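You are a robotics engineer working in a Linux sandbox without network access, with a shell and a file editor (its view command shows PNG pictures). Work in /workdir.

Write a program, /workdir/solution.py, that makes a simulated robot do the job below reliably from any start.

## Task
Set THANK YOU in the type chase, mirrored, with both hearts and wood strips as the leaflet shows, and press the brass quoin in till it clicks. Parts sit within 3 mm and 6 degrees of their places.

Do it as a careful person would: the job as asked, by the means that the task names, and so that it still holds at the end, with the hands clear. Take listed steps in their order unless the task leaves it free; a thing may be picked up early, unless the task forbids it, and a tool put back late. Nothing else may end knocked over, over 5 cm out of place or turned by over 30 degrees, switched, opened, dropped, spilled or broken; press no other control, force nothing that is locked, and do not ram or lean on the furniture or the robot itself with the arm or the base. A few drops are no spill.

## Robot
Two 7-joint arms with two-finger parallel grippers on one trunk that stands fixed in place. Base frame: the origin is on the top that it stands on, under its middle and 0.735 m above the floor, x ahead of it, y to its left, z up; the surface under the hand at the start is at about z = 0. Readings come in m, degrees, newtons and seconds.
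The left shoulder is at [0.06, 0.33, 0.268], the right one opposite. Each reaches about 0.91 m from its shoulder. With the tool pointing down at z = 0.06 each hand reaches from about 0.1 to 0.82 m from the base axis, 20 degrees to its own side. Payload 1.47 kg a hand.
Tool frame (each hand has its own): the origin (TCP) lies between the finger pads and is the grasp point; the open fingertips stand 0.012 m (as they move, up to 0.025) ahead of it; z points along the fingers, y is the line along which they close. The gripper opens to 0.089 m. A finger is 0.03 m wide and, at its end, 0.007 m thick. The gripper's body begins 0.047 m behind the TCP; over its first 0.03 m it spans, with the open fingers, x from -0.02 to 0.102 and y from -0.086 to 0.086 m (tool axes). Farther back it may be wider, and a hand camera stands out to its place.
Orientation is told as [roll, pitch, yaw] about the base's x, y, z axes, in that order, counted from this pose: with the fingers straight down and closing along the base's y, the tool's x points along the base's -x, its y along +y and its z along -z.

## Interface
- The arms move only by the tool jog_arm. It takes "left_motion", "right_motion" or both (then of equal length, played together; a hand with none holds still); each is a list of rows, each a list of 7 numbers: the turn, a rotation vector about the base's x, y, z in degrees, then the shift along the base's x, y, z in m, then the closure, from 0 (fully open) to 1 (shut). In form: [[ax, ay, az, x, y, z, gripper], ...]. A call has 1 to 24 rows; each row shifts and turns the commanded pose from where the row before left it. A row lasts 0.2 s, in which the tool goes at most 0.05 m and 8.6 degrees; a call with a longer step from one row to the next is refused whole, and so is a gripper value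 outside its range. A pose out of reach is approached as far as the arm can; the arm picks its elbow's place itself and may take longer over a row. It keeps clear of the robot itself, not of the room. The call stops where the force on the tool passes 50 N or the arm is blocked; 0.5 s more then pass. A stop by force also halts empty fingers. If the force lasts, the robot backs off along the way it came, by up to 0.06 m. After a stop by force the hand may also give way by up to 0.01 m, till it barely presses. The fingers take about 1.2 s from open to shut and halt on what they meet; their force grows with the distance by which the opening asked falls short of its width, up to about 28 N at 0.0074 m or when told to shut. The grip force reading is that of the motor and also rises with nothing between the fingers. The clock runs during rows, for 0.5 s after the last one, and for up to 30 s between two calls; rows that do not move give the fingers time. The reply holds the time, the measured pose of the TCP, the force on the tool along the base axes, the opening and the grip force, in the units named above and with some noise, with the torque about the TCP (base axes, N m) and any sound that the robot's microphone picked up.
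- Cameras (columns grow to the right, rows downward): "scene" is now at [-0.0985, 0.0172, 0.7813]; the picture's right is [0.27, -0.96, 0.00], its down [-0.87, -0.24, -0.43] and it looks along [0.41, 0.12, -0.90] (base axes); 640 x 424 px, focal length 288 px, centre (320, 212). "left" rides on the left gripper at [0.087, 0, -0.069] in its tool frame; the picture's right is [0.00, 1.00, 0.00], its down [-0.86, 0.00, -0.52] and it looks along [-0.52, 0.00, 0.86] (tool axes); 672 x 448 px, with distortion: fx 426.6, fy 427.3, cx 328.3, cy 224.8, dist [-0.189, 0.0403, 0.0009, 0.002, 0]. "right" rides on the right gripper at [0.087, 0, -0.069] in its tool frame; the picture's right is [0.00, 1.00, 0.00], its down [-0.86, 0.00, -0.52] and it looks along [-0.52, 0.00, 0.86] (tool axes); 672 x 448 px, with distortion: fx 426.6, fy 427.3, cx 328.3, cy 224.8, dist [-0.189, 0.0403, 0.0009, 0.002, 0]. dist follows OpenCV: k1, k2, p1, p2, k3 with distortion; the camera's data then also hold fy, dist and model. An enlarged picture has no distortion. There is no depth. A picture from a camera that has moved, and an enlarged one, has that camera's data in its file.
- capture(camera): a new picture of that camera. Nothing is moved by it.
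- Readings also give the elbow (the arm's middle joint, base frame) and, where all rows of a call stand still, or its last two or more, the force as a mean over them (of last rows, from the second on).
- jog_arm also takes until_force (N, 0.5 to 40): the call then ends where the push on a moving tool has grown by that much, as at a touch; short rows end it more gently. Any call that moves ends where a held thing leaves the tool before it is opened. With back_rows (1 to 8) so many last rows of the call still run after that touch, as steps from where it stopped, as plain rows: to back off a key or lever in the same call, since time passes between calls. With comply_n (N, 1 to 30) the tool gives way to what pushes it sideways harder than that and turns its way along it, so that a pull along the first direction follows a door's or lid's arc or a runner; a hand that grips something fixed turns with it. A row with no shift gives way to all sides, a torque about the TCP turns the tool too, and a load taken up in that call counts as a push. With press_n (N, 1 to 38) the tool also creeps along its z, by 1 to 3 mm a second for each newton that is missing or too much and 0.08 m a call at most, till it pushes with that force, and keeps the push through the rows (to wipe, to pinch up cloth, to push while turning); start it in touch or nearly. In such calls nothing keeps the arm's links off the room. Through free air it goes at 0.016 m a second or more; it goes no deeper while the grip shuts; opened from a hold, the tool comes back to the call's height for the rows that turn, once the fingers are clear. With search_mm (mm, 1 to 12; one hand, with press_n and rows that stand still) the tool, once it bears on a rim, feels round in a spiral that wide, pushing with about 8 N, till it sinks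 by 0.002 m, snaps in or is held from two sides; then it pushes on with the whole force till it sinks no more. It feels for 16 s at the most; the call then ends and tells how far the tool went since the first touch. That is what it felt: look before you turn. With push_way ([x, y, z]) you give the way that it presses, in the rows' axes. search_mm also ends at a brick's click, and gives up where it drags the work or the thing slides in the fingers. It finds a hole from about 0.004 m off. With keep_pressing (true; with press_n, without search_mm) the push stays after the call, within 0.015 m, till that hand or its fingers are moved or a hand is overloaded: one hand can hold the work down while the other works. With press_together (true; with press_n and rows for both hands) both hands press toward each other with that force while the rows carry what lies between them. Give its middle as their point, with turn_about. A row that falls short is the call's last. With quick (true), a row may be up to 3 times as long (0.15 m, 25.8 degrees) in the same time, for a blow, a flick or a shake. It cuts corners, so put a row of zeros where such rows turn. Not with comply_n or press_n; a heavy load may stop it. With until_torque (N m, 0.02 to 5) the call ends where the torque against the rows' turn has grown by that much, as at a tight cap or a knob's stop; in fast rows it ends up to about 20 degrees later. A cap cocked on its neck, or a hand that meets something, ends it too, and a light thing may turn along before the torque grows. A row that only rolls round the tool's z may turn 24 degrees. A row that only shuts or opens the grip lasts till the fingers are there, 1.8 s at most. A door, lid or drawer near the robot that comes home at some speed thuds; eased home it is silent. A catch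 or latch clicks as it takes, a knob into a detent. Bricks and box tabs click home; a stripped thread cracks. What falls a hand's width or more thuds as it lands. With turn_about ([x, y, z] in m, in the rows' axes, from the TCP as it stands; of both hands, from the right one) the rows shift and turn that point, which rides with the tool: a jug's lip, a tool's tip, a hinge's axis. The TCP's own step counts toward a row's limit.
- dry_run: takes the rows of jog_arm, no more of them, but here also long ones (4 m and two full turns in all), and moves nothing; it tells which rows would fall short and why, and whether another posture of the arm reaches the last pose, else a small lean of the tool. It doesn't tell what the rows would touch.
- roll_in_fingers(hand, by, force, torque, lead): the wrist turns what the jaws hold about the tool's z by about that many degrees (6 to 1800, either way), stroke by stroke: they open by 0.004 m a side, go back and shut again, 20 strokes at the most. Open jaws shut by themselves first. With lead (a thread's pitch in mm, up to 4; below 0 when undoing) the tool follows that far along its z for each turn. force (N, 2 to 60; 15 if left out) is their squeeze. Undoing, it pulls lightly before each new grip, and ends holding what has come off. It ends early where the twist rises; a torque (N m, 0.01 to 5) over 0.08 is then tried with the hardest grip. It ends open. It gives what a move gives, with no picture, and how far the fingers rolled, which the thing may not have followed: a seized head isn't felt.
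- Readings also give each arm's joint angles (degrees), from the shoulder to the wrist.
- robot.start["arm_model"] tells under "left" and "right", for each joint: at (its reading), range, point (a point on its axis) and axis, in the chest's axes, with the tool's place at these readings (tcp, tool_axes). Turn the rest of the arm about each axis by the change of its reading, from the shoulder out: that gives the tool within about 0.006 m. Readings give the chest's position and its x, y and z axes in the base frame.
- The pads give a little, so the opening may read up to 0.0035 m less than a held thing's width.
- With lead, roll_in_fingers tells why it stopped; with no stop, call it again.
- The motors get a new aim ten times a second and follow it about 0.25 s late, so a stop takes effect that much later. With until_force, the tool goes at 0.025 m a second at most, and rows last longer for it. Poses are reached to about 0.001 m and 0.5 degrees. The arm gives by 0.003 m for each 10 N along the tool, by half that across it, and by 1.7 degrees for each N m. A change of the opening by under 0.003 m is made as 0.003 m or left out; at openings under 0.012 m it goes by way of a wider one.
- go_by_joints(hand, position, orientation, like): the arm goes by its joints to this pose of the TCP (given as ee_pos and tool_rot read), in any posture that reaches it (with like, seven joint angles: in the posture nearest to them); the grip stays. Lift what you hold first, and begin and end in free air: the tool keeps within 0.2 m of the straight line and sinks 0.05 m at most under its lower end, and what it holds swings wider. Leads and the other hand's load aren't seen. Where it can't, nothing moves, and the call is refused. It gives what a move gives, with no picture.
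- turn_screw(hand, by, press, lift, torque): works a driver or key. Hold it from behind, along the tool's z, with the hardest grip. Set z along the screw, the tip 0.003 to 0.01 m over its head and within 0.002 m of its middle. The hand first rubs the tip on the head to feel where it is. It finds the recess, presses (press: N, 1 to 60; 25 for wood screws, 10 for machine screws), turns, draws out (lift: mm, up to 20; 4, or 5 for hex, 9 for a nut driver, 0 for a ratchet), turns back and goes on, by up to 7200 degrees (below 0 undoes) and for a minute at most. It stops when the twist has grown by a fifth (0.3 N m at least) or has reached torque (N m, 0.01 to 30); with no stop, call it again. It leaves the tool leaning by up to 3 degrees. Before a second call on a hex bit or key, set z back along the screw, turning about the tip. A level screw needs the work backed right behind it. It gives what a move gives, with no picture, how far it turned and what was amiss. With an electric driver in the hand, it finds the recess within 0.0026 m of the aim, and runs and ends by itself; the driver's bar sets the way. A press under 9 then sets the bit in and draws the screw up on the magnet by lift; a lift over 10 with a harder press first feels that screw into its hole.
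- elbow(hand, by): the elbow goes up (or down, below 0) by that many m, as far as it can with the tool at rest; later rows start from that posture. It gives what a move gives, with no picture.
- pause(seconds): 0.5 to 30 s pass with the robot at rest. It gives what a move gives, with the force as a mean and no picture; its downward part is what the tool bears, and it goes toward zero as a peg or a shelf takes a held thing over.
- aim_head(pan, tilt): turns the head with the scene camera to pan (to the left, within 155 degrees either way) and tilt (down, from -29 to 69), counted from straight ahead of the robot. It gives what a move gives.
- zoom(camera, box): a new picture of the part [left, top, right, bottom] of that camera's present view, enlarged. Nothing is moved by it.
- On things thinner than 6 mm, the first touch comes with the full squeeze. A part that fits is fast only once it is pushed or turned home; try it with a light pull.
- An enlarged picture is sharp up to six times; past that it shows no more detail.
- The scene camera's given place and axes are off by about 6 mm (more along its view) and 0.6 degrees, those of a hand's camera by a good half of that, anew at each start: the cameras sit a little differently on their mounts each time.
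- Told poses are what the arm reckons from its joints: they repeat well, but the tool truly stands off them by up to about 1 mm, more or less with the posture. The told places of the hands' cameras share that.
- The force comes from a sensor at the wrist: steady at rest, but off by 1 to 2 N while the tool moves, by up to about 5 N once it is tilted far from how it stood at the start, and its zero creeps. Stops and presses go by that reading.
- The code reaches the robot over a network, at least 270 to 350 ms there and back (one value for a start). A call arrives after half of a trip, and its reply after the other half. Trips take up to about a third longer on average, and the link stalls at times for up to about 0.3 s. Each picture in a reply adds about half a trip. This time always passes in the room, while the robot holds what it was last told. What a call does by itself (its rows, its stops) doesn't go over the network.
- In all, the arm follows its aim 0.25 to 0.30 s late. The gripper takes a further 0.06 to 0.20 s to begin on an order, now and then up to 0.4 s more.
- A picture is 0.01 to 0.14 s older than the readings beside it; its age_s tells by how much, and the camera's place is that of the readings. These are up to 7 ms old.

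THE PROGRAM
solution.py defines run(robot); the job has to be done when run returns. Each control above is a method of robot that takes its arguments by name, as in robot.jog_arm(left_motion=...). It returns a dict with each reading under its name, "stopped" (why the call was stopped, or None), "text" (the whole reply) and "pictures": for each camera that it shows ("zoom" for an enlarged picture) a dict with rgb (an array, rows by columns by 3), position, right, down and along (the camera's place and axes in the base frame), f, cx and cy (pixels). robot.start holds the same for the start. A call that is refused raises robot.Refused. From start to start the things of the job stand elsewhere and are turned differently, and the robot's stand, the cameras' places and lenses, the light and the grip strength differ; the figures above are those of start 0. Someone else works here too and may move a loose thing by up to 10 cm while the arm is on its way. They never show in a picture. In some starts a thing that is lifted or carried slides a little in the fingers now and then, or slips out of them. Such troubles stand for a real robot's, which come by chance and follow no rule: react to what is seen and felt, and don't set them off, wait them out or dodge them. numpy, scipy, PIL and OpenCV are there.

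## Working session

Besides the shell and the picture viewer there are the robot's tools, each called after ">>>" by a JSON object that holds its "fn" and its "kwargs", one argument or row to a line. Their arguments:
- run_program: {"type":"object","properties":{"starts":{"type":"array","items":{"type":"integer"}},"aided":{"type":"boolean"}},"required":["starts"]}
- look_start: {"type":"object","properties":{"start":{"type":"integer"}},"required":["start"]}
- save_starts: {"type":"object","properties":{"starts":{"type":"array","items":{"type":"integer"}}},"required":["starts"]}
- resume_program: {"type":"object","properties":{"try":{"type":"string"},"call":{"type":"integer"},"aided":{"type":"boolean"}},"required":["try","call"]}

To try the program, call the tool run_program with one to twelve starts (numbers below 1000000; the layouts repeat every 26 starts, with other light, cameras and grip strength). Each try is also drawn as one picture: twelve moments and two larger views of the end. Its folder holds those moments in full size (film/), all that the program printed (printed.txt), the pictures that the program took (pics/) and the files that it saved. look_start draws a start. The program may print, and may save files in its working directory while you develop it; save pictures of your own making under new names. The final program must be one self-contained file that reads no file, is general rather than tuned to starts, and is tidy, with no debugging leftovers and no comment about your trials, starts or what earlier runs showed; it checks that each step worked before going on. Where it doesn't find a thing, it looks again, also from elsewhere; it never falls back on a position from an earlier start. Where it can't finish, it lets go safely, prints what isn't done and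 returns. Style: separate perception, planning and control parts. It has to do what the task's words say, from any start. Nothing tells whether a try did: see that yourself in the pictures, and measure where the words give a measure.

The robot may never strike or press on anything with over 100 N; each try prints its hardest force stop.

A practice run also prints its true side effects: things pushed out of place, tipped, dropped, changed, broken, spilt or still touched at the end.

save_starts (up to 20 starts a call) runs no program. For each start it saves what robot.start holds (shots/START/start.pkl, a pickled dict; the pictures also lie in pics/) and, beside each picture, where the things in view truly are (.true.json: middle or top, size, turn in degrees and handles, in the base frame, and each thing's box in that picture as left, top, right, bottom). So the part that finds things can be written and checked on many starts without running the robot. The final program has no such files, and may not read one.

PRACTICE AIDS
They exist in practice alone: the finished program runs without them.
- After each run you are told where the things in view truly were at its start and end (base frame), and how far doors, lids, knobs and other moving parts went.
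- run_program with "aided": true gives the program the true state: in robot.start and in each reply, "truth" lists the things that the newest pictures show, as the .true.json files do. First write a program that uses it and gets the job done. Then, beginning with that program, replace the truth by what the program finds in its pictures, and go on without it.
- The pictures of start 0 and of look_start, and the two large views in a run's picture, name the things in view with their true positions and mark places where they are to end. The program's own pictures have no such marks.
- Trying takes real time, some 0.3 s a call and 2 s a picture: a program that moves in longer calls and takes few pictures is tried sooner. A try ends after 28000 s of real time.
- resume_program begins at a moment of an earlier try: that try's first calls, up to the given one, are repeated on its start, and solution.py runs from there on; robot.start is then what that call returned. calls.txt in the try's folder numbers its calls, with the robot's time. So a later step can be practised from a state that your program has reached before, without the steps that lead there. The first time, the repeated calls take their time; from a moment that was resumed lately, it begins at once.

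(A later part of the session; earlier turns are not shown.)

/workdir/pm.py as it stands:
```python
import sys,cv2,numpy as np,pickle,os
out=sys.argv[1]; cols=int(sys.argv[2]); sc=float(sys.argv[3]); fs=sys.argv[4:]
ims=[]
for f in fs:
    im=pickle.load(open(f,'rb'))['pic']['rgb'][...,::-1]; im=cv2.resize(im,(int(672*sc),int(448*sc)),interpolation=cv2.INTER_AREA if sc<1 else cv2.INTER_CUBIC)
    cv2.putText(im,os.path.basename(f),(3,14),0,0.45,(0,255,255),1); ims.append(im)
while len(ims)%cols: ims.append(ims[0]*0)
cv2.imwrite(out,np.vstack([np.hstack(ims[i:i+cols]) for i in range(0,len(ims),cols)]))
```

View /workdir/pics/a.png

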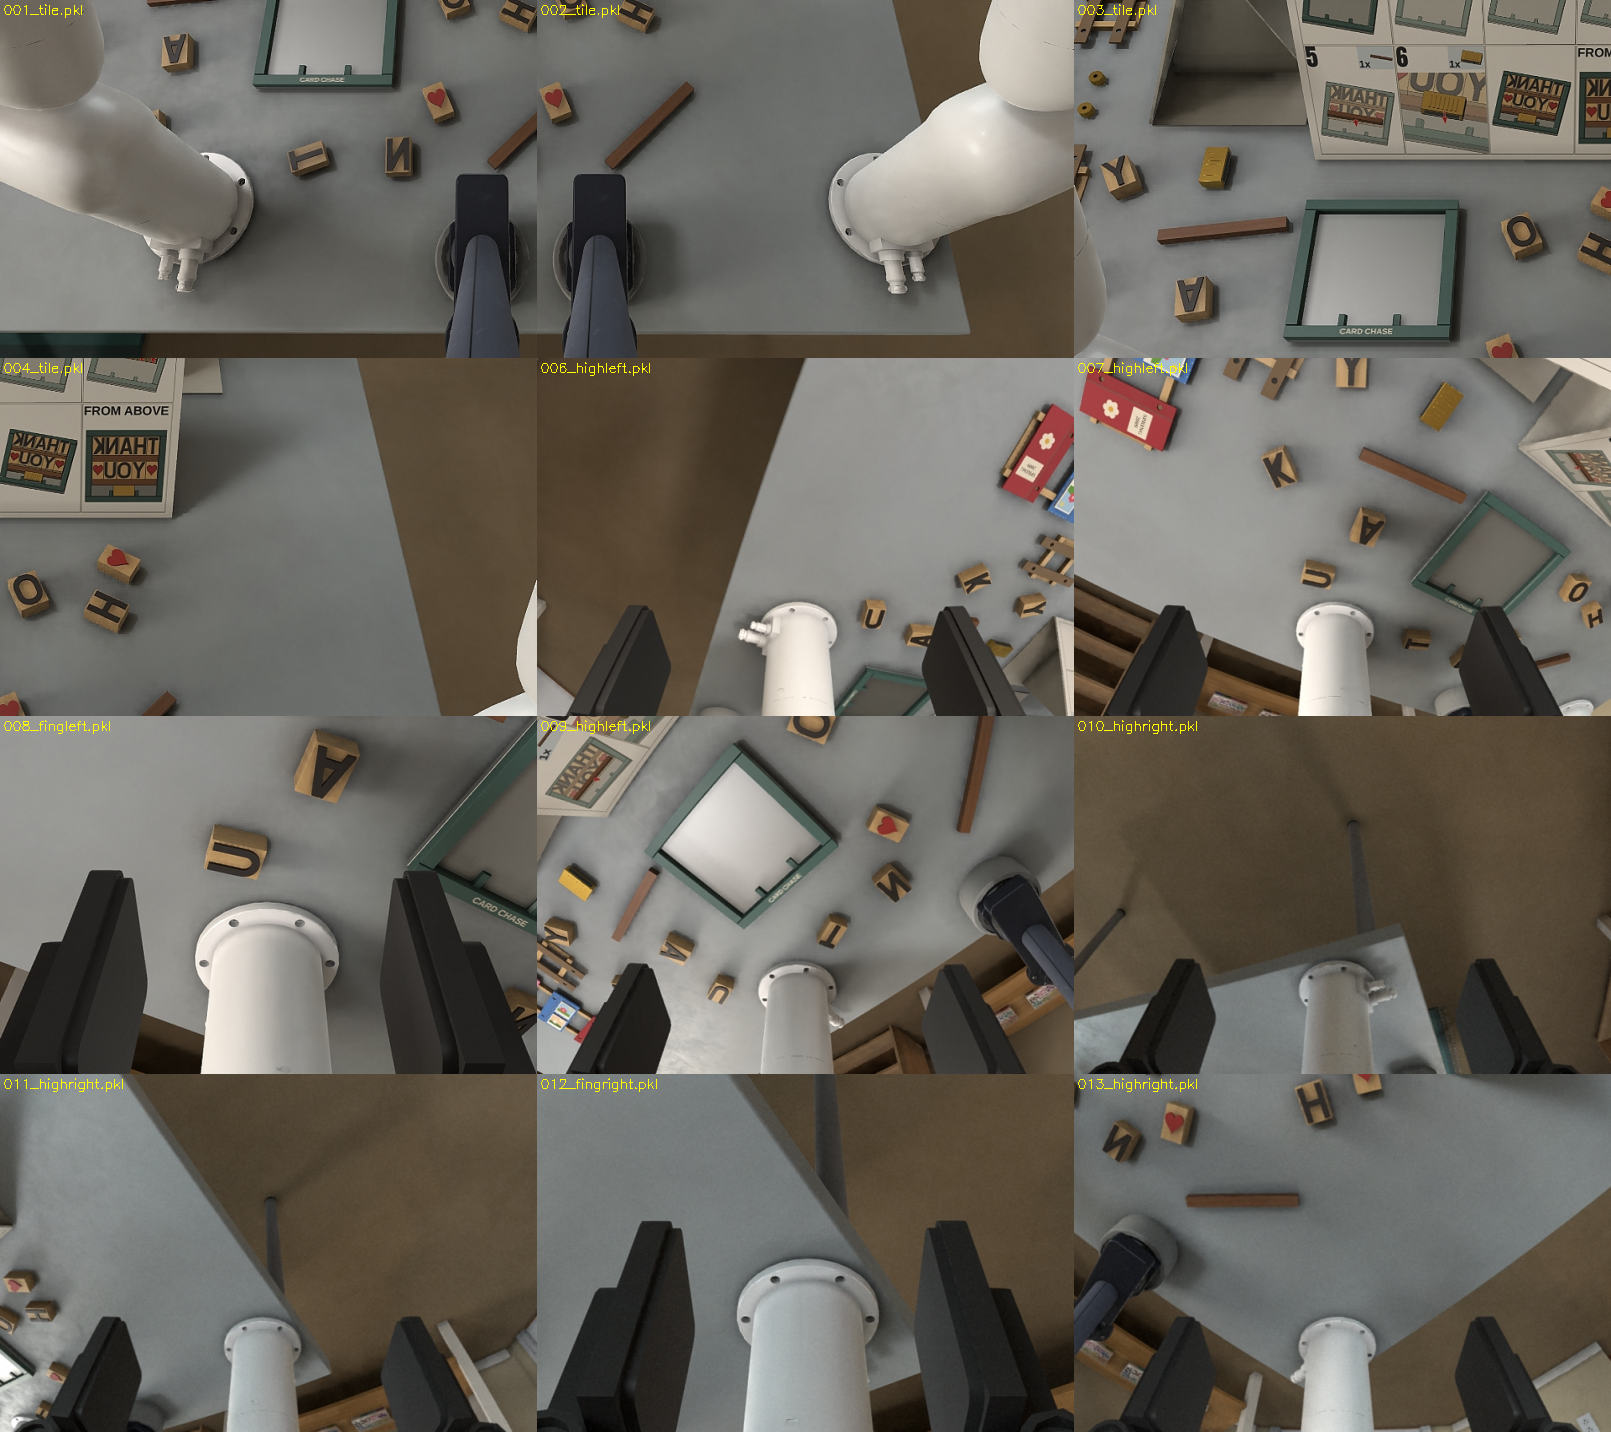

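>>> {"fn": "run_program", "kwargs": {
  "starts": [1,3,5,8,10,12,14,17,20,22,24,25],
  "aided": true
}}

```text
start 1: the program ran to its end; ended at 56 s after 34 calls; force stops 0; side effects: none; picture: runs/010_start1/film.png
truly, at the start (base frame, m): type chase middle [0.308, -0.231, 0.009], turned -161.0 degrees; letter t type block middle [0.095, 0.07, 0.012], turned -104.0 degrees; letter h type block middle [0.391, -0.526, 0.012], turned -37.0 degrees; letter a type block middle [0.334, 0.017, 0.012], turned -80.0 degrees; letter n type block middle [0.135, -0.42, 0.012], turned -157.0 degrees; letter k type block middle [0.087, -0.027, 0.012], turned 85.0 degrees; wood furniture strip middle [0.206, 0.01, 0.006], turned 8.0 degrees; heart type block middle [0.203, -0.397, 0.012], turned -67.0 degrees; letter y type block middle [0.159, -0.143, 0.012], turned -78.0 degrees; letter o type block middle [0.346, -0.434, 0.012], turned 66.0 degrees; letter u type block middle [0.152, 0.139, 0.012], turned 145.0 degrees; heart type block middle [0.119, -0.255, 0.012], turned -64.0 degrees; wood furniture strip middle [0.143, -0.529, 0.006], turned -58.0 degrees; brass spring quoin middle [0.437, 0.111, 0.009], turned -89.0 degrees; type leaflet middle [0.534, -0.32, 0.133], turned -90.0 degrees; chipboard spacer middle [0.395, 0.175, 0.011], turned -90.0 degrees
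truly, at the end (base frame, m): type chase middle [0.308, -0.231, 0.009], turned -161.0 degrees; letter t type block middle [0.095, 0.07, 0.012], turned -104.0 degrees; letter h type block middle [0.391, -0.526, 0.012], turned -37.0 degrees; letter a type block middle [0.334, 0.017, 0.012], turned -80.0 degrees; letter n type block middle [0.135, -0.42, 0.012], turned -157.0 degrees; letter k type block middle [0.087, -0.027, 0.012], turned 85.0 degrees; wood furniture strip middle [0.206, 0.01, 0.006], turned 8.0 degrees; heart type block middle [0.203, -0.397, 0.012], turned -67.0 degrees; letter y type block middle [0.159, -0.143, 0.012], turned -78.0 degrees; letter o type block middle [0.346, -0.434, 0.012], turned 66.0 degrees; letter u type block middle [0.152, 0.139, 0.012], turned 145.0 degrees; heart type block middle [0.119, -0.255, 0.012], turned -64.0 degrees; wood furniture strip middle [0.143, -0.529, 0.006], turned -58.0 degrees; brass spring quoin middle [0.437, 0.111, 0.009], turned -89.0 degrees; type leaflet middle [0.534, -0.32, 0.133], turned -90.0 degrees; chipboard spacer middle [0.395, 0.175, 0.011], turned -90.0 degrees

start 3: the program ran to its end; ended at 56 s after 34 calls; force stops 0; side effects: none; picture: runs/010_start3/film.png
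truly, at the start (base frame, m): type chase middle [0.303, -0.21, 0.009], turned -94.0 degrees; letter t type block middle [0.228, -0.014, 0.012], turned 174.0 degrees; letter h type block middle [0.163, -0.308, 0.012], turned -61.0 degrees; letter a type block middle [0.163, 0.054, 0.012], turned 152.0 degrees; letter n type block middle [0.353, -0.381, 0.012], turned 101.0 degrees; letter k type block middle [0.29, 0.201, 0.012], turned 145.0 degrees; wood furniture strip middle [0.332, 0.09, 0.006], turned -3.0 degrees; heart type block middle [0.139, -0.42, 0.012], turned -32.0 degrees; letter y type block middle [0.1, -0.122, 0.012], turned -72.0 degrees; letter o type block middle [0.263, -0.345, 0.012], turned -88.0 degrees; letter u type block middle [0.152, -0.206, 0.012], turned -80.0 degrees; heart type block middle [0.27, -0.398, 0.012], turned 75.0 degrees; wood furniture strip middle [0.311, -0.517, 0.006], turned -147.0 degrees; brass spring quoin middle [0.302, -0.022, 0.009], turned -170.0 degrees; type leaflet middle [0.515, -0.334, 0.133], turned -92.0 degrees; chipboard spacer middle [0.395, 0.175, 0.011], turned -90.0 degrees
truly, at the end (base frame, m): type chase middle [0.303, -0.21, 0.009], turned -94.0 degrees; letter t type block middle [0.228, -0.014, 0.012], turned 174.0 degrees; letter h type block middle [0.163, -0.308, 0.012], turned -61.0 degrees; letter a type block middle [0.163, 0.054, 0.012], turned 152.0 degrees; letter n type block middle [0.353, -0.381, 0.012], turned 101.0 degrees; letter k type block middle [0.29, 0.201, 0.012], turned 145.0 degrees; wood furniture strip middle [0.332, 0.09, 0.006], turned -3.0 degrees; heart type block middle [0.139, -0.42, 0.012], turned -32.0 degrees; letter y type block middle [0.1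, -0.122, 0.012], turned -72.0 degrees; letter o type block middle [0.263, -0.345, 0.012], turned -88.0 degrees; letter u type block middle [0.152, -0.206, 0.012], turned -80.0 degrees; heart type block middle [0.27, -0.398, 0.012], turned 75.0 degrees; wood furniture strip middle [0.311, -0.517, 0.006], turned -147.0 degrees; brass spring quoin middle [0.302, -0.022, 0.009], turned -170.0 degrees; type leaflet middle [0.515, -0.334, 0.133], turned -92.0 degrees; chipboard spacer middle [0.395, 0.175, 0.011], turned -90.0 degrees

start 5: the program ran to its end; ended at 53 s after 35 calls; force stops 0; side effects: none; picture: runs/010_start5/film.png
truly, at the start (base frame, m): type chase middle [0.304, 0.095, 0.009], turned -86.0 degrees; letter t type block middle [0.423, 0.271, 0.012], turned 153.0 degrees; letter h type block middle [0.132, -0.139, 0.012], turned 39.0 degrees; letter a type block middle [0.1, 0.065, 0.012], turned 132.0 degrees; letter n type block middle [0.086, -0.067, 0.012], turned 94.0 degrees; letter k type block middle [0.318, 0.355, 0.012], turned -24.0 degrees; wood furniture strip middle [0.134, 0.179, 0.006], turned -42.0 degrees; heart type block middle [0.171, 0.042, 0.012], turned -175.0 degrees; letter y type block middle [0.213, 0.344, 0.012], turned 129.0 degrees; letter o type block middle [0.324, -0.08, 0.012], turned -68.0 degrees; letter u type block middle [0.186, 0.436, 0.012], turned 65.0 degrees; heart type block middle [0.164, -0.033, 0.012], turned -3.0 degrees; wood furniture strip middle [0.285, -0.247, 0.006], turned 81.0 degrees; brass spring quoin middle [0.279, 0.249, 0.009], turned -30.0 degrees; type leaflet middle [0.526, -0.025, 0.133], turned -88.0 degrees; album leaflet middle [0.7, 0.306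, 0.133], turned 180.0 degrees
truly, at the end (base frame, m): type chase middle [0.304, 0.095, 0.009], turned -86.0 degrees; letter t type block middle [0.423, 0.271, 0.012], turned 153.0 degrees; letter h type block middle [0.132, -0.139, 0.012], turned 39.0 degrees; letter a type block middle [0.1, 0.065, 0.012], turned 132.0 degrees; letter n type block middle [0.086, -0.067, 0.012], turned 94.0 degrees; letter k type block middle [0.318, 0.355, 0.012], turned -24.0 degrees; wood furniture strip middle [0.134, 0.179, 0.006], turned -42.0 degrees; heart type block middle [0.171, 0.042, 0.012], turned -175.0 degrees; letter y type block middle [0.213, 0.344, 0.012], turned 129.0 degrees; letter o type block middle [0.324, -0.08, 0.012], turned -68.0 degrees; letter u type block middle [0.186, 0.436, 0.012], turned 65.0 degrees; heart type block middle [0.164, -0.033, 0.012], turned -3.0 degrees; wood furniture strip middle [0.285, -0.247, 0.006], turned 81.0 degrees; brass spring quoin middle [0.279, 0.249, 0.009], turned -30.0 degrees; type leaflet middle [0.526, -0.025, 0.133], turned -88.0 degrees

start 8: the program ran to its end; ended at 57 s after 34 calls; force stops 0; side effects: none; picture: runs/010_start8/film.png
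truly, at the start (base frame, m): type chase middle [0.24, -0.15, 0.009], turned -90.0 degrees; letter t type block middle [0.299, 0.039, 0.012], turned -56.0 degrees; letter h type block middle [0.339, -0.399, 0.012], turned -23.0 degrees; letter a type block middle [0.129, 0.15, 0.012], turned -38.0 degrees; letter n type block middle [0.176, -0.322, 0.012], turned -106.0 degrees; letter k type block middle [0.349, 0.147, 0.012], turned 7.0 degrees; wood furniture strip middle [0.356, -0.085, 0.006], turned -95.0 degrees; heart type block middle [0.106, -0.057, 0.012], turned -140.0 degrees; letter y type block middle [0.333, -0.321, 0.012], turned 51.0 degrees; letter o type block middle [0.257, -0.338, 0.012], turned -100.0 degrees; letter u type block middle [0.083, -0.221, 0.012], turned -38.0 degrees; heart type block middle [0.001, -0.237, 0.012], turned 59.0 degrees; wood furniture strip middle [0.202, -0.452, 0.006], turned 169.0 degrees; brass spring quoin middle [0.209, 0.048, 0.009], turned -15.0 degrees; album leaflet middle [0.65, 0.056, 0.133], turned 180.0 degrees; type leaflet middle [0.484, -0.27, 0.133], turned -90.0 degrees
truly, at the end (base frame, m): type chase middle [0.24, -0.15, 0.009], turned -90.0 degrees; letter t type block middle [0.299, 0.039, 0.012], turned -56.0 degrees; letter h type block middle [0.339, -0.399, 0.012], turned -23.0 degrees; letter a type block middle [0.129, 0.15, 0.012], turned -38.0 degrees; letter n type block middle [0.176, -0.322, 0.012], turned -106.0 degrees; letter k type block middle [0.349, 0.147, 0.012], turned 7.0 degrees; wood furniture strip middle [0.356, -0.085, 0.006], turned -95.0 degrees; heart type block middle [0.106, -0.057, 0.012], turned -140.0 degrees; letter y type block middle [0.333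, -0.321, 0.012], turned 51.0 degrees; letter o type block middle [0.257, -0.338, 0.012], turned -100.0 degrees; letter u type block middle [0.083, -0.221, 0.012], turned -38.0 degrees; heart type block middle [0.001, -0.237, 0.012], turned 59.0 degrees; wood furniture strip middle [0.202, -0.452, 0.006], turned 169.0 degrees; brass spring quoin middle [0.209, 0.048, 0.009], turned -15.0 degrees; type leaflet middle [0.484, -0.27, 0.133], turned -90.0 degrees

start 10: the program ran to its end; ended at 55 s after 34 calls; force stops 0; side effects: none; picture: runs/010_start10/film.png
truly, at the start (base frame, m): type chase middle [0.24, -0.15, 0.009], turned -90.0 degrees; letter h type block middle [0.232, -0.014, 0.012], turned 58.0 degrees; letter a type block middle [0.278, 0.102, 0.012], turned 34.0 degrees; letter n type block middle [0.063, -0.073, 0.012], turned -97.0 degrees; letter k type block middle [0.392, 0.09, 0.012], turned 101.0 degrees; wood furniture strip middle [0.117, 0.09, 0.006], turned -162.0 degrees; heart type block middle [0.079, -0.163, 0.012], turned 62.0 degrees; letter y type block middle [0.334, 0.013, 0.012], turned -150.0 degrees; letter o type block middle [0.017, -0.24, 0.012], turned -4.0 degrees; letter u type block middle [0.309, -0.334, 0.012], turned 17.0 degrees; heart type block middle [0.191, -0.297, 0.012], turned 48.0 degrees; brass spring quoin middle [0.154, 0.235, 0.009], turned 144.0 degrees; type leaflet middle [0.484, -0.27, 0.133], turned -90.0 degrees; album leaflet middle [0.65, 0.056, 0.133], turned -180.0 degrees; lantern leaflet middle [0.681, -0.35, 0.133], turned 90.0 degrees; chipboard spacer middle [0.345, 0.225, 0.011], turned -90.0 degrees
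truly, at the end (base frame, m): type chase middle [0.24, -0.15, 0.009], turned -90.0 degrees; letter t type block middle [0.081, 0.015, 0.012], turned -164.0 degrees; letter h type block middle [0.232, -0.014, 0.012], turned 58.0 degrees; letter a type block middle [0.278, 0.102, 0.012], turned 34.0 degrees; letter n type block middle [0.063, -0.073, 0.012], turned -97.0 degrees; letter k type block middle [0.392, 0.09, 0.012], turned 101.0 degrees; wood furniture strip middle [0.117, 0.09, 0.006], turned -162.0 degrees; heart type block middle [0.079, -0.163, 0.012], turned 62.0 degrees; letter y type block middle [0.334, 0.013, 0.012], turned -150.0 degrees; letter o type block middle [0.017, -0.24, 0.012], turned -4.0 degrees; letter u type block middle [0.309, -0.334, 0.012], turned 17.0 degrees; heart type block middle [0.191, -0.297, 0.012], turned 48.0 degrees; wood furniture strip middle [0.159, -0.481, 0.006], turned -5.0 degrees; brass spring quoin middle [0.154, 0.235, 0.009], turned 144.0 degrees; type leaflet middle [0.484, -0.27, 0.133], turned -90.0 degrees

start 12: the program ran to its end; ended at 59 s after 34 calls; force stops 0; side effects: none; picture: runs/010_start12/film.png
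truly, at the start (base frame, m): type chase middle [0.314, -0.131, 0.009], turned -84.0 degrees; letter t type block middle [0.181, 0.109, 0.012], turned -87.0 degrees; letter h type block middle [0.355, -0.286, 0.012], turned 141.0 degrees; letter a type block middle [0.106, 0.007, 0.012], turned -7.0 degrees; letter n type block middle [0.119, -0.058, 0.012], turned -90.0 degrees; letter k type block middle [0.282, 0.04, 0.012], turned 134.0 degrees; wood furniture strip middle [0.159, 0.061, 0.006], turned 172.0 degrees; heart type block middle [0.063, -0.228, 0.012], turned -168.0 degrees; letter y type block middle [0.437, 0.057, 0.012], turned 141.0 degrees; letter o type block middle [0.231, -0.365, 0.012], turned 173.0 degrees; letter u type block middle [0.286, 0.256, 0.012], turned 121.0 degrees; heart type block middle [0.142, -0.221, 0.012], turned 87.0 degrees; wood furniture strip middle [0.341, -0.395, 0.006], turned -153.0 degrees; brass spring quoin middle [0.338, 0.117, 0.009], turned -54.0 degrees; type leaflet middle [0.534, -0.22, 0.133], turned -90.0 degrees; album leaflet middle [0.7, 0.106, 0.133], turned -180.0 degrees
truly, at the end (base frame, m): type chase middle [0.314, -0.131, 0.009], turned -84.0 degrees; letter t type block middle [0.181, 0.109, 0.012], turned -87.0 degrees; letter h type block middle [0.355, -0.286, 0.012], turned 141.0 degrees; letter a type block middle [0.106, 0.007, 0.012], turned -7.0 degrees; letter n type block middle [0.119, -0.058, 0.012], turned -90.0 degrees; letter k type block middle [0.282, 0.04, 0.012], turned 134.0 degrees; wood furniture strip middle [0.159, 0.061, 0.006], turned 172.0 degrees; heart type block middle [0.063, -0.228, 0.012], turned -168.0 degrees; letter y type block middle [0.437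, 0.057, 0.012], turned 141.0 degrees; letter o type block middle [0.231, -0.365, 0.012], turned 173.0 degrees; letter u type block middle [0.286, 0.256, 0.012], turned 121.0 degrees; heart type block middle [0.142, -0.221, 0.012], turned 87.0 degrees; wood furniture strip middle [0.341, -0.395, 0.006], turned -153.0 degrees; brass spring quoin middle [0.338, 0.117, 0.009], turned -54.0 degrees; type leaflet middle [0.534, -0.22, 0.133], turned -90.0 degrees
posture differs [ 33.  -1.  -6.  97.   1.  85. 107.] [ 16.  -1.  12.  97.   1.  84. 106.] None

start 14: the program ran to its end; ended at 57 s after 34 calls; force stops 0; side effects: none; picture: runs/010_start14/film.png
truly, at the start (base frame, m): type chase middle [0.29, -0.22, 0.009], turned 180.0 degrees; letter t type block middle [0.343, 0.1, 0.012], turned -16.0 degrees; letter h type block middle [0.375, -0.405, 0.012], turned 172.0 degrees; letter a type block middle [0.092, -0.099, 0.012], turned -15.0 degrees; letter n type block middle [0.121, -0.243, 0.012], turned -120.0 degrees; letter k type block middle [0.422, 0.039, 0.012], turned 64.0 degrees; wood furniture strip middle [0.124, 0.065, 0.006], turned -145.0 degrees; heart type block middle [0.302, -0.09, 0.012], turned 102.0 degrees; letter y type block middle [0.394, -0.033, 0.012], turned 32.0 degrees; letter o type block middle [0.349, -0.527, 0.012], turned -150.0 degrees; letter u type block middle [0.277, -0.376, 0.012], turned 159.0 degrees; wood furniture strip middle [0.295, -0.463, 0.006], turned 8.0 degrees; brass spring quoin middle [0.312, 0.02, 0.009], turned -91.0 degrees; type leaflet middle [0.534, -0.32, 0.133], turned -90.0 degrees; chipboard spacer middle [0.395, 0.175, 0.011], turned -90.0 degrees; spacer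 rest middle [0.395, 0.198, 0.005], turned -90.0 degrees
truly, at the end (base frame, m): type chase middle [0.29, -0.22, 0.009], turned 180.0 degrees; letter t type block middle [0.343, 0.1, 0.012], turned -16.0 degrees; letter h type block middle [0.375, -0.405, 0.012], turned 172.0 degrees; letter a type block middle [0.092, -0.099, 0.012], turned -15.0 degrees; letter n type block middle [0.121, -0.243, 0.012], turned -120.0 degrees; letter k type block middle [0.422, 0.039, 0.012], turned 64.0 degrees; wood furniture strip middle [0.124, 0.065, 0.006], turned -145.0 degrees; heart type block middle [0.302, -0.09, 0.012], turned 102.0 degrees; letter y type block middle [0.394, -0.033, 0.012], turned 32.0 degrees; letter o type block middle [0.349, -0.527, 0.012], turned -150.0 degrees; letter u type block middle [0.277, -0.376, 0.012], turned 159.0 degrees; heart type block middle [0.159, -0.409, 0.012], turned -170.0 degrees; wood furniture strip middle [0.295, -0.463, 0.006], turned 8.0 degrees; brass spring quoin middle [0.312, 0.02, 0.009], turned -91.0 degrees; type leaflet middle [0.534, -0.32, 0.133], turned -90.0 degrees; chipboard spacer middle [0.395, 0.175, 0.011], turned -90.0 degrees

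start 17: the program ran to its end; ended at 62 s after 34 calls; force stops 0; side effects: none; picture: runs/010_start17/film.png
truly, at the start (base frame, m): type chase middle [0.314, 0.142, 0.009], turned -93.0 degrees; letter h type block middle [0.386, -0.005, 0.012], turned 59.0 degrees; letter a type block middle [0.044, 0.192, 0.012], turned 44.0 degrees; letter n type block middle [0.321, -0.081, 0.012], turned -109.0 degrees; letter k type block middle [0.348, 0.363, 0.012], turned 5.0 degrees; wood furniture strip middle [0.45, 0.381, 0.006], turned 91.0 degrees; heart type block middle [0.123, 0.045, 0.012], turned -127.0 degrees; letter y type block middle [0.293, 0.536, 0.012], turned -16.0 degrees; letter o type block middle [0.179, 0.205, 0.012], turned 40.0 degrees; letter u type block middle [0.354, 0.455, 0.012], turned -14.0 degrees; heart type block middle [0.111, -0.027, 0.012], turned -113.0 degrees; wood furniture strip middle [0.228, -0.108, 0.006], turned -121.0 degrees; brass spring quoin middle [0.372, 0.293, 0.009], turned 177.0 degrees; chipboard spacer middle [0.395, 0.525, 0.011], turned -90.0 degrees; spacer rest middle [0.395, 0.548, 0.005], turned -90.0 degrees; chipboard spacer middle [0.395, 0.571, 0.011], turned -90.0 degrees
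truly, at the end (base frame, m): type chase middle [0.314, 0.142, 0.009], turned -93.0 degrees; letter t type block middle [0.161, 0.452, 0.012], turned -40.0 degrees; letter h type block middle [0.386, -0.005, 0.012], turned 59.0 degrees; letter a type block middle [0.044, 0.192, 0.012], turned 44.0 degrees; letter n type block middle [0.321, -0.081, 0.012], turned -109.0 degrees; letter k type block middle [0.348, 0.363, 0.012], turned 5.0 degrees; wood furniture strip middle [0.45, 0.381, 0.006], turned 91.0 degrees; heart type block middle [0.123, 0.045, 0.012], turned -127.0 degrees; letter y type block middle [0.293, 0.536, 0.012], turned -16.0 degrees; letter o type block middle [0.179, 0.205, 0.012], turned 40.0 degrees; letter u type block middle [0.354, 0.455, 0.012], turned -14.0 degrees; heart type block middle [0.111, -0.027, 0.012], turned -113.0 degrees; wood furniture strip middle [0.228, -0.108, 0.006], turned -121.0 degrees; brass spring quoin middle [0.372, 0.293, 0.009], turned 177.0 degrees; type leaflet middle [0.534, 0.03, 0.133], turned -90.0 degrees

start 20: the program ran to its end; ended at 55 s after 34 calls; force stops 0; side effects: none; picture: runs/010_start20/film.png
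truly, at the start (base frame, m): type chase middle [0.276, 0.148, 0.009], turned -135.0 degrees; letter t type block middle [0.502, 0.433, 0.012], turned 77.0 degrees; letter h type block middle [0.166, 0.294, 0.012], turned -122.0 degrees; letter a type block middle [0.462, 0.217, 0.012], turned 9.0 degrees; letter n type block middle [0.043, 0.148, 0.012], turned -164.0 degrees; letter k type block middle [0.221, 0.311, 0.012], turned 37.0 degrees; wood furniture strip middle [0.372, 0.443, 0.006], turned 5.0 degrees; heart type block middle [0.202, 0.006, 0.012], turned 76.0 degrees; letter y type block middle [0.498, 0.336, 0.012], turned 10.0 degrees; letter o type block middle [0.147, -0.045, 0.012], turned -43.0 degrees; letter u type block middle [0.444, 0.298, 0.012], turned -35.0 degrees; heart type block middle [0.134, 0.082, 0.012], turned -97.0 degrees; wood furniture strip middle [0.045, -0.122, 0.006], turned 54.0 degrees; brass spring quoin middle [0.377, 0.252, 0.009], turned -163.0 degrees; type leaflet middle [0.302, -0.128, 0.133], turned -132.0 degrees; album front cover middle [0.615, 0.549, 0.011], turned 135.0 degrees
truly, at the end (base frame, m): type chase middle [0.276, 0.148, 0.009], turned -135.0 degrees; letter t type block middle [0.502, 0.433, 0.012], turned 77.0 degrees; letter h type block middle [0.166, 0.294, 0.012], turned -122.0 degrees; letter a type block middle [0.462, 0.217, 0.012], turned 9.0 degrees; letter n type block middle [0.043, 0.148, 0.012], turned -164.0 degrees; letter k type block middle [0.221, 0.311, 0.012], turned 37.0 degrees; wood furniture strip middle [0.372, 0.443, 0.006], turned 5.0 degrees; heart type block middle [0.202, 0.006, 0.012], turned 76.0 degrees; letter y type block middle [0.498, 0.336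, 0.012], turned 10.0 degrees; letter o type block middle [0.147, -0.045, 0.012], turned -43.0 degrees; letter u type block middle [0.444, 0.298, 0.012], turned -35.0 degrees; heart type block middle [0.134, 0.082, 0.012], turned -97.0 degrees; wood furniture strip middle [0.045, -0.122, 0.006], turned 54.0 degrees; brass spring quoin middle [0.377, 0.252, 0.009], turned -163.0 degrees; type leaflet middle [0.302, -0.128, 0.133], turned -132.0 degrees; lantern leaflet middle [0.447, -0.307, 0.133], turned 46.0 degrees

start 22: the program ran to its end; ended at 58 s after 34 calls; force stops 0; side effects: none; picture: runs/010_start22/film.png
truly, at the start (base frame, m): type chase middle [0.25, -0.197, 0.009], turned 178.0 degrees; letter t type block middle [0.11, -0.032, 0.012], turned 97.0 degrees; letter h type block middle [0.387, -0.362, 0.012], turned 3.0 degrees; letter a type block middle [0.411, 0.1, 0.012], turned -110.0 degrees; letter n type block middle [0.323, -0.356, 0.012], turned 140.0 degrees; letter k type block middle [0.279, 0.141, 0.012], turned 137.0 degrees; wood furniture strip middle [0.258, 0.08, 0.006], turned 5.0 degrees; heart type block middle [0.283, -0.013, 0.012], turned -30.0 degrees; letter y type block middle [0.416, -0.064, 0.012], turned 177.0 degrees; letter o type block middle [0.337, -0.464, 0.012], turned 27.0 degrees; letter u type block middle [0.056, -0.145, 0.012], turned -42.0 degrees; heart type block middle [0.07, -0.23, 0.012], turned -126.0 degrees; brass spring quoin middle [0.357, -0.028, 0.009], turned -13.0 degrees; type leaflet middle [0.534, -0.32, 0.133], turned -90.0 degrees; album leaflet middle [0.7, 0.006, 0.133], turned 180.0 degrees; chipboard spacer middle [0.395, 0.175, 0.011], turned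 -90.0 degrees
truly, at the end (base frame, m): type chase middle [0.25, -0.197, 0.009], turned 178.0 degrees; letter t type block middle [0.11, -0.032, 0.012], turned 97.0 degrees; letter h type block middle [0.387, -0.362, 0.012], turned 3.0 degrees; letter a type block middle [0.411, 0.1, 0.012], turned -110.0 degrees; letter n type block middle [0.323, -0.356, 0.012], turned 140.0 degrees; letter k type block middle [0.279, 0.141, 0.012], turned 137.0 degrees; wood furniture strip middle [0.258, 0.08, 0.006], turned 5.0 degrees; heart type block middle [0.283, -0.013, 0.012], turned -30.0 degrees; letter y type block middle [0.416, -0.064, 0.012], turned 177.0 degrees; letter o type block middle [0.337, -0.464, 0.012], turned 27.0 degrees; letter u type block middle [0.056, -0.145, 0.012], turned -42.0 degrees; heart type block middle [0.07, -0.23, 0.012], turned -126.0 degrees; wood furniture strip middle [0.209, -0.449, 0.006], turned -53.0 degrees; brass spring quoin middle [0.357, -0.028, 0.009], turned -13.0 degrees; type leaflet middle [0.534, -0.32, 0.133], turned -90.0 degrees; chipboard spacer middle [0.395, 0.175, 0.011], turned -90.0 degrees

start 24: the program ran to its end; ended at 53 s after 33 calls; force stops 0; side effects: none; picture: runs/010_start24/film.png
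truly, at the start (base frame, m): type chase middle [0.251, -0.278, 0.009], turned -65.0 degrees; letter t type block middle [0.359, -0.087, 0.012], turned -179.0 degrees; letter h type block middle [0.386, -0.464, 0.012], turned -97.0 degrees; letter a type block middle [0.419, -0.016, 0.012], turned -59.0 degrees; letter n type block middle [0.226, -0.436, 0.012], turned 178.0 degrees; letter k type block middle [0.217, -0.105, 0.012], turned 91.0 degrees; wood furniture strip middle [0.223, 0.006, 0.006], turned 26.0 degrees; heart type block middle [0.298, -0.481, 0.012], turned 125.0 degrees; letter y type block middle [0.035, -0.15, 0.012], turned -102.0 degrees; letter o type block middle [0.268, -0.671, 0.012], turned -32.0 degrees; letter u type block middle [0.28, -0.098, 0.012], turned 162.0 degrees; heart type block middle [0.241, -0.566, 0.012], turned 85.0 degrees; wood furniture strip middle [0.367, -0.595, 0.006], turned 106.0 degrees; brass spring quoin middle [0.421, -0.16, 0.009], turned -75.0 degrees; chipboard spacer middle [0.395, 0.075, 0.011], turned -90.0 degrees; brass thumb nut middle [0.51, 0.085, 0.006], turned -180.0 degrees
truly, at the end (base frame, m): type chase middle [0.251, -0.278, 0.009], turned -65.0 degrees; letter t type block middle [0.359, -0.087, 0.012], turned -179.0 degrees; letter h type block middle [0.386, -0.464, 0.012], turned -97.0 degrees; letter a type block middle [0.419, -0.016, 0.012], turned -59.0 degrees; letter n type block middle [0.226, -0.436, 0.012], turned 178.0 degrees; letter k type block middle [0.217, -0.105, 0.012], turned 91.0 degrees; wood furniture strip middle [0.223, 0.006, 0.006], turned 26.0 degrees; heart type block middle [0.298, -0.481, 0.012], turned 125.0 degrees; letter y type block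 middle [0.035, -0.15, 0.012], turned -102.0 degrees; letter o type block middle [0.268, -0.671, 0.012], turned -32.0 degrees; letter u type block middle [0.28, -0.098, 0.012], turned 162.0 degrees; heart type block middle [0.241, -0.566, 0.012], turned 85.0 degrees; wood furniture strip middle [0.367, -0.595, 0.006], turned 106.0 degrees; brass spring quoin middle [0.421, -0.16, 0.009], turned -75.0 degrees; chipboard spacer middle [0.395, 0.075, 0.011], turned -90.0 degrees; spacer rest middle [0.395, 0.098, 0.005], turned -90.0 degrees

start 25: the program ran to its end; ended at 56 s after 33 calls; force stops 0; side effects: none; picture: runs/010_start25/film.png
truly, at the start (base frame, m): type chase middle [0.257, -0.281, 0.009], turned -84.0 degrees; letter t type block middle [-0.021, -0.092, 0.012], turned -27.0 degrees; letter h type block middle [0.265, -0.479, 0.012], turned 168.0 degrees; letter a type block middle [0.191, -0.078, 0.012], turned -21.0 degrees; letter n type block middle [0.034, -0.436, 0.012], turned 62.0 degrees; letter k type block middle [0.332, -0.055, 0.012], turned -161.0 degrees; wood furniture strip middle [0.213, 0.077, 0.006], turned 117.0 degrees; heart type block middle [0.091, -0.193, 0.012], turned 147.0 degrees; letter y type block middle [0.108, -0.121, 0.012], turned 24.0 degrees; letter o type block middle [0.33, -0.548, 0.012], turned 64.0 degrees; letter u type block middle [0.134, 0.085, 0.012], turned 87.0 degrees; heart type block middle [0.254, -0.415, 0.012], turned 116.0 degrees; wood furniture strip middle [0.158, -0.542, 0.006], turned 131.0 degrees; brass spring quoin middle [0.185, -0.431, 0.009], turned -78.0 degrees; album leaflet middle [0.65, -0.044, 0.133], turned 180.0 degrees; brass thumb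 nut middle [0.46, 0.135, 0.006], turned 180.0 degrees
truly, at the end (base frame, m): type chase middle [0.257, -0.281, 0.009], turned -84.0 degrees; letter t type block middle [-0.021, -0.092, 0.012], turned -27.0 degrees; letter h type block middle [0.265, -0.479, 0.012], turned 168.0 degrees; letter a type block middle [0.191, -0.078, 0.012], turned -21.0 degrees; letter n type block middle [0.034, -0.436, 0.012], turned 62.0 degrees; letter k type block middle [0.332, -0.055, 0.012], turned -161.0 degrees; wood furniture strip middle [0.213, 0.077, 0.006], turned 117.0 degrees; heart type block middle [0.091, -0.193, 0.012], turned 147.0 degrees; letter y type block middle [0.108, -0.121, 0.012], turned 24.0 degrees; letter o type block middle [0.33, -0.548, 0.012], turned 64.0 degrees; letter u type block middle [0.134, 0.085, 0.012], turned 87.0 degrees; heart type block middle [0.254, -0.415, 0.012], turned 116.0 degrees; wood furniture strip middle [0.158, -0.542, 0.006], turned 131.0 degrees; brass spring quoin middle [0.185, -0.431, 0.009], turned -78.0 degrees; chipboard spacer middle [0.345, 0.125, 0.011], turned -90.0 degrees; spacer rest middle [0.345, 0.148, 0.005], turned -90.0 degrees
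posture differs [ 34.   1.  -9.  94.   2.  85. 104.] [ 26.   1.  -0.  94.   2.  86. 104.] None
```

```bash
cd /workdir && cat dev/meas.py dev/m3.py | head -170; python3 pm.py pics/a.png 3 0.9 runs/010_start{1,5,8,10,12,17,22,24,25}/005*.pkl
```

```text
import numpy as np,cv2,pickle,glob
from scipy.spatial import ConvexHull
from scipy.spatial.transform import Rotation as Rot
from scipy.optimize import least_squares
class Cam:
    def __init__(s,p):
        s.rgb=p['rgb']; s.c=np.array(p['position'],float); A=np.array([p['right'],p['down'],p['along']],float)
        u,_,v=np.linalg.svd(A); s.A=u@v
        s.f=np.array([p['f'],p.get('fy',p['f'])]); s.pp=np.array([p['cx'],p['cy']]); s.d=np.array(p.get('dist',np.zeros(5)))
        s.img=cv2.GaussianBlur(np.sqrt(s.rgb.astype(np.float32)/255),(0,0),0.7)
    def pose(s,e=None):
        if e is None: return s.c,s.A
        return s.c+s.A.T@e[:3], Rot.from_rotvec(e[3:6]).as_matrix().T@s.A
    def proj(s,P,e=None):
        c,A=s.pose(e); q=(P-c)@A.T; z=np.maximum(q[...,2:],1e-3); u=q[...,:2]/z
        k1,k2,p1,p2,_=s.d; x,y=u[...,0],u[...,1]; r2=np.minimum(x*x+y*y,2.5); g=1+k1*r2+k2*r2*r2
        u=np.stack([x*g+2*p1*x*y+p2*(r2+2*x*x),y*g+p1*(r2+2*y*y)+2*p2*x*y],-1)
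        k=1 if e is None or len(e)<7 else 1+e[6]
        return u*s.f*k+s.pp+OFF
    def back(s,uv,z,e=None):
        c,A=s.pose(e); u=(np.array(uv,float)-s.pp-OFF)/s.f
        d=np.concatenate([u,np.ones(u.shape[:-1]+(1,))],-1)@A
        return c+d*((z-c[2])/d[...,2:])
OFF=np.array([-0.5,-0.5])
def planes(V): return np.unique(np.round(ConvexHull(V).equations,7),axis=0)
def hidden(P,eye,sols,eps=1e-4):
    h=np.zeros(len(P),bool); D=eye-P; L=np.linalg.norm(D,axis=1)
    for E in sols:
        a=P@E[:,:3].T+E[:,3]+eps; b=D@E[:,:3].T
        with np.errstate(all='ignore'): t=-a/b
        lo=np.where(b<0,t,0).max(1).clip(0); hi=np.where(b>0,t,1).min(1).clip(None,1)
        h|=(hi>lo)
    return h
def box(x0,x1,y0,y1,z0,z1): return np.array([[x,y,z] for x in(x0,x1) for y in(y0,y1) for z in(z0,z1)])
def search(cam,uv,n,rng):
    s=np.arange(-rng-1,rng+1.01,0.5); t=np.stack([-n[:,1],n[:,0]],1); prof=0
    for k in(-2,0,2):
        M=(uv[:,None]+k*t[:,None]+s[None,:,None]*n[:,None]).astype(np.float32)
        prof=prof+cv2.remap(cam.img,M[...,0],M[...,1],cv2.INTER_LINEAR)/3
    g=np.linalg.norm(prof[:,2:]-prof[:,:-2],axis=2); s=s[1:-1]
    pk=(g[:,1:-1]>=g[:,2:])&(g[:,1:-1]>=g[:,:-2])
    sc=np.sqrt(g[:,1:-1])*pk*np.exp(-0.5*(s[1:-1]/(rng*0.7))**2)
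    i=sc.argmax(1)+1; r=np.arange(len(i)); a,b,c=g[r,i-1],g[r,i],g[r,i+1]
    return s[i]+0.25*(a-c)/np.minimum(a-2*b+c,-1e-9), b*(sc.max(1)>0)
def Rz(a): return Rot.from_euler('z',a).as_matrix()
def load(pat): 
    out=[]
    for f in sorted(glob.glob(pat)):
        d=pickle.load(open(f,'rb')); c=Cam(d['pic']); c.name=f; c.hand='left' if 'left' in f else 'right'; c.state=d['state']; out.append(c)
    return out
def fingers(c):
    from xlib import rot
    p=np.array(c.state[c.hand+'_ee_pos']); R=rot(c.state[c.hand+'_tool_rot']); w=c.state[c.hand+'_grip_width']/2
    return [planes(box(-.02,.021,s*(w-.005),s*(w+.02),-.08,.03)@R.T+p) for s in(-1,1)]
def fit(cams,model,x0,sig,names,rngs,he0=None,vs=(0.0003,0.001),draw=None,hs=(0.004,0.007),dens=0.002):
    """model(x)->(edges Nx2x3, solids)"""
    nx=len(x0); he0=np.zeros(7) if he0 is None else he0
    v0=np.concatenate([x0,he0,np.zeros(6*len(cams))]); v=v0.copy()
    S=np.concatenate([sig,[hs[0]]*3,[hs[1]]*3,[1e-5 if len(hs)<3 else hs[2]],np.tile([vs[0]]*3+[vs[1]]*3,len(cams))])
    def ce(v,i):
        e=v[nx:nx+7].copy(); e[:6]+=v[nx+7+6*i:nx+13+6*i]; return e
    for rng in rngs:
        Ed,sols=model(v[:nx]); sols=[planes(s) for s in sols]; obs=[]
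        L=np.linalg.norm(Ed[:,1]-Ed[:,0],axis=1); idx=np.concatenate([[i]*max(1,int(l/dens)) for i,l in enumerate(L)])
        fr=np.concatenate([(np.arange(max(1,int(l/dens)))+1)/(max(1,int(l/dens))+1) for l in L])[:,None]
        P=Ed[idx,0]*(1-fr)+Ed[idx,1]*fr; T=(Ed[idx,1]-Ed[idx,0])/L[idx,None]
        for i,c in enumerate(cams):
            e=ce(v,i); uv=c.proj(P,e); t=c.proj(P+1e-4*T,e)-uv; t/=np.linalg.norm(t,axis=1)[:,None]+1e-12; n=np.stack([-t[:,1],t[:,0]],1)
            ok=(uv>5).all(1)&(uv<[667,443]).all(1)&~hidden(P,c.pose(e)[0],sols+fingers(c))
            k=np.flatnonzero(ok)
            if len(k)==0: obs.append((k,n[k],np.zeros(0),np.zeros(0))); continue
            dist=np.linalg.norm(P[k].mean(0)-c.c); r=max(2,rng*c.f[0]/dist)
            d,g=search(c,uv[k],n[k],r); good=g>0.008; k=k[good]
            obs.append((k,n[k],(uv[k]*n[k]).sum(1)+d[good],np.minimum(g[good]/0.03,1)/max(0.4,r/6)))
        def res(v,per=False):
            Ed,_=model(v[:nx]); P=Ed[idx,0]*(1-fr)+Ed[idx,1]*fr
            r=[((c.proj(P[k],ce(v,i))*n).sum(1)-d)*w for i,(c,(k,n,d,w)) in enumerate(zip(cams,obs))]
            if per: return r
            r=np.concatenate(r); r=np.sign(r)*np.sqrt(np.log1p(r*r))
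            return np.concatenate([r*0.5,(v-v0)/S])
        v=least_squares(res,v,x_scale=S,max_nfev=6).x
    for nme,a in zip(names,v[:nx]): print(f'{nme}={a*1000:.2f}',end=' ')
    print('\nhand-eye',np.round(v[nx:nx+3]*1000,2),np.round(np.degrees(v[nx+3:nx+6]),3),v[nx+6])
    print('view rms mm,deg',np.round(v[nx+7:].reshape(-1,6).std(0)*[1e3,1e3,1e3,57,57,57],3),'med res',np.round([np.median(abs(r)) if len(r) else 0 for r in res(v,True)],2))
    if draw:
        ims=[]
        Ed,_=model(v[:nx]); P=Ed[idx,0]*(1-fr)+Ed[idx,1]*fr
        for i,c in enumerate(cams):
            im=c.rgb[...,::-1].copy()
            for u in c.proj(P[obs[i][0]],ce(v,i)): cv2.circle(im,tuple(int(a) for a in np.round(u*16)),12,(0,0,255),-1,cv2.LINE_AA,4)
            ims.append(im)
        draw.extend(ims)
    for i,c in enumerate(cams): c.e=ce(v,i)
    return v[:nx],v[nx:nx+7]
def sheet(ims,f,cols=3,sc=0.9):
    ims=[cv2.resize(i,None,fx=sc,fy=sc,interpolation=cv2.INTER_AREA) for i in ims]
    while len(ims)%cols: ims.append(ims[0]*0)
    cv2.imwrite(f,np.vstack([np.hstack(ims[i:i+cols]) for i in range(0,len(ims),cols)]))
from meas import *
res=pickle.load(open('blocks.pkl','rb'))
mx=lambda p:p+[(-x,y) for x,y in p[::-1] if x!=0]
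def my(p): return p+[(x,-y) for x,y in p[::-1] if y!=0]
def quad(p): return mx(my(p))
G={
't':([3.1,11,19,12.8],lambda a,b,h,c:[mx([(b,h),(b,c),(a,c),(a,-h)])]),
'h':([12.5,6.3,19,3.1],lambda a,b,h,c:[quad([(b,c),(b,h),(a,h)])]),
'n':([13,6.8,19,6.5,6],lambda a,b,h,c,d:[[(-a,h),(-b,h),(-b,-c),(d,h),(a,h),(a,-h),(b,-h),(b,c),(-d,-h),(-a,-h)]]),
'a':([4.3,14,19,7,4.7,12,4.1,6,9],lambda a,b,h,c,d,e,f,g,i:[mx([(a,h),(b,-h),(c,-h),(d,-e)]),[(0,i),(-f,-g),(f,-g)]]),
'y':([6.5,6.7,13.3,19,3.1,1,4,2.5,3.3],lambda a,b,c,h,d,e,f,g,i:[mx([(0,a),(b,h),(c,h),(d,-e),(f,-g),(d,-i),(d,-h)])]),
'k':([12.2,6,19,4,7.5,5.3,11.5,0.4,2.5,11.5,3.8],lambda a,b,h,c,d,e,f,g,i,j,k:[[(b,h),(a,h),(a,-h),(b,-h),(b,-d),(-e,-h),(-f,-h),(-g,i),(-j,h),(-k,h),(b,c)]]),
}
def arc(a,b,y0,n=6): return [(a*np.sin(t),y0+b*np.cos(t)) for t in np.linspace(0,np.pi/2,n+1)]
def q4(p):
    p=[(0 if abs(x)<1e-9 else x,y) for x,y in p]; return quad(p)
G['o']=([14.3,14,5,8.3,8,5],lambda a,b,c,d,e,f:[q4(arc(a,b,c)),q4(arc(d,e,f))[::-1]])
G['u']=([12.5,12.5,6,6.3,6.3,6,19],lambda a,b,c,d,e,f,h:[mx([(x,-y) for x,y in arc(d,e,f)]+[(d,h),(a,h)]+[(x,-y) for x,y in arc(a,b,c)][::-1])])
hp=[(2,10.8),(5,12.1),(8,11.2),(10.2,8.6),(11,5.2),(10.2,1.4),(7.6,-2.6),(2.6,-8.2)]
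def heart(a,b,*r):
    c=np.array([3,3.]); return [mx([(0,a)]+[tuple(c+(np.array(p)-c)*(1+k/8)) for p,k in zip(hp,r)]+[(0,-b)])]
G['heart']=([8,12.3]+[0]*8,heart)
W=dict(t=26,h=29,a=32,n=30,k=28,y=31,o=33,u=29,heart=26)
ims=[]
for n,(g0,fn) in G.items():
    p,cams=res[n]
    if n=='h': p=p.copy(); p[:2]+=Rz(p[2])[:2,0]*-0.0002
    v0=np.array([*p[:3],.023,*np.array(g0)/1000]); v=v0.copy(); S=np.array([.0003,.0003,.005,.0003]+[.001]*len(g0))
    def edges(v,c,sel=None):
        R=Rz(v[2]); o=np.array([v[0],v[1],0]); eye=R.T@(c.pose(c.e)[0]-o); E=[];N=[];loops=[np.array(l,float)/1000 for l in fn(*v[4:]*1000)]
        for l in loops:
            for a,b in zip(l,np.roll(l,-1,0)):
                d=b-a; nn=np.array([-d[1],d[0]])/np.linalg.norm(d); z=.02 if nn@(eye[:2]-a)>0 else v[3]
                E.append([[*a,z],[*b,z]]); N.append(nn)
        w=W[n]/2000;l=.021;cs=np.array([[-w,l],[w,l],[w,-l],[-w,-l]])
        for a,b in zip(cs,np.roll(cs,-1,0)):
            d=b-a; nn=np.array([-d[1],d[0]])/np.linalg.norm(d); z=0.0002 if nn@(eye[:2]-a)>0 else .0198
            E.append([[*a,z],[*b,z]]); N.append(nn)
        return np.array(E),R,o,eye,loops
    for rng in(.001,.0008,.0005,.0004,.0003):
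        obs=[]
        for c in cams:
            E,R,o,eye,loops=edges(v,c); L=np.linalg.norm(E[:,1]-E[:,0],axis=1); m=np.maximum(1,(L/.001).astype(int))
            idx=np.repeat(np.arange(len(E)),m); fr=np.concatenate([(np.arange(k)+1)/(k+1) for k in m])[:,None]
            Pl=E[idx,0]*(1-fr)+E[idx,1]*fr; ok=np.ones(len(Pl),bool)
            for zz in(.021,.022,.0229):
                Q=Pl+(eye-Pl)*((zz-Pl[:,2])/(eye[2]-Pl[:,2]))[:,None]
                ins=sum(np.array([cv2.pointPolygonTest((l*1000).astype(np.float32),(float(q[0]*1000),float(q[1]*1000)),False)>0 for q in Q]).astype(int) for l in loops)%2==1
                ok&=~(ins&(Pl[:,2]<.0205))
            P=Pl@R.T+o; T=(E[idx,1]-E[idx,0])@R.T; uv=c.proj(P,c.e); t=c.proj(P+1e-2*T,c.e)-uv; t/=np.linalg.norm(t,axis=1)[:,None]; nn=np.stack([-t[:,1],t[:,0]],1)
            d,g=search(c,uv,nn,rng*c.f[0]/.17); ok&=g>.01
            obs.append((idx[ok],fr[ok],nn[ok],((uv*nn).sum(1)+d)[ok]))
        def rs(v):
            r=[]
            for c,(idx,fr,nn,d) in zip(cams,obs):
                E,R,o,_,_=edges(v,c); r.append((c.proj((E[idx,0]*(1-fr)+E[idx,1]*fr)@R.T+o,c.e)*nn).sum(1)-d)
            r=np.concatenate(r); return np.concatenate([np.sign(r)*np.sqrt(np.log1p(r*r)),(v-v0)/S])
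        v=least_squares(rs,v,x_scale=S,max_nfev=8).x
    print(n,'top',round(v[3]*1000,2),np.round(v[4:]*1000,2),'med',np.median(abs(rs(v))).round(2))
    if n=='heart': print(np.round(fn(*v[4:]*1000)[0][:10],1).tolist())
    c=cams[1]; im=c.rgb[...,::-1].copy(); E,R,o,_,_=edges(v,c); idx,fr,_,_=obs[1]
    for u in c.proj((E[idx,0]*(1-fr)+E[idx,1]*fr)@R.T+o,c.e): cv2.circle(im,tuple(int(a) for a in np.round(u*16)),14,(0,255,0),-1,cv2.LINE_AA,4)
    ims.append(im[20:430,130:560])
sheet(ims,'../pics/m.png',5,0.85)
```

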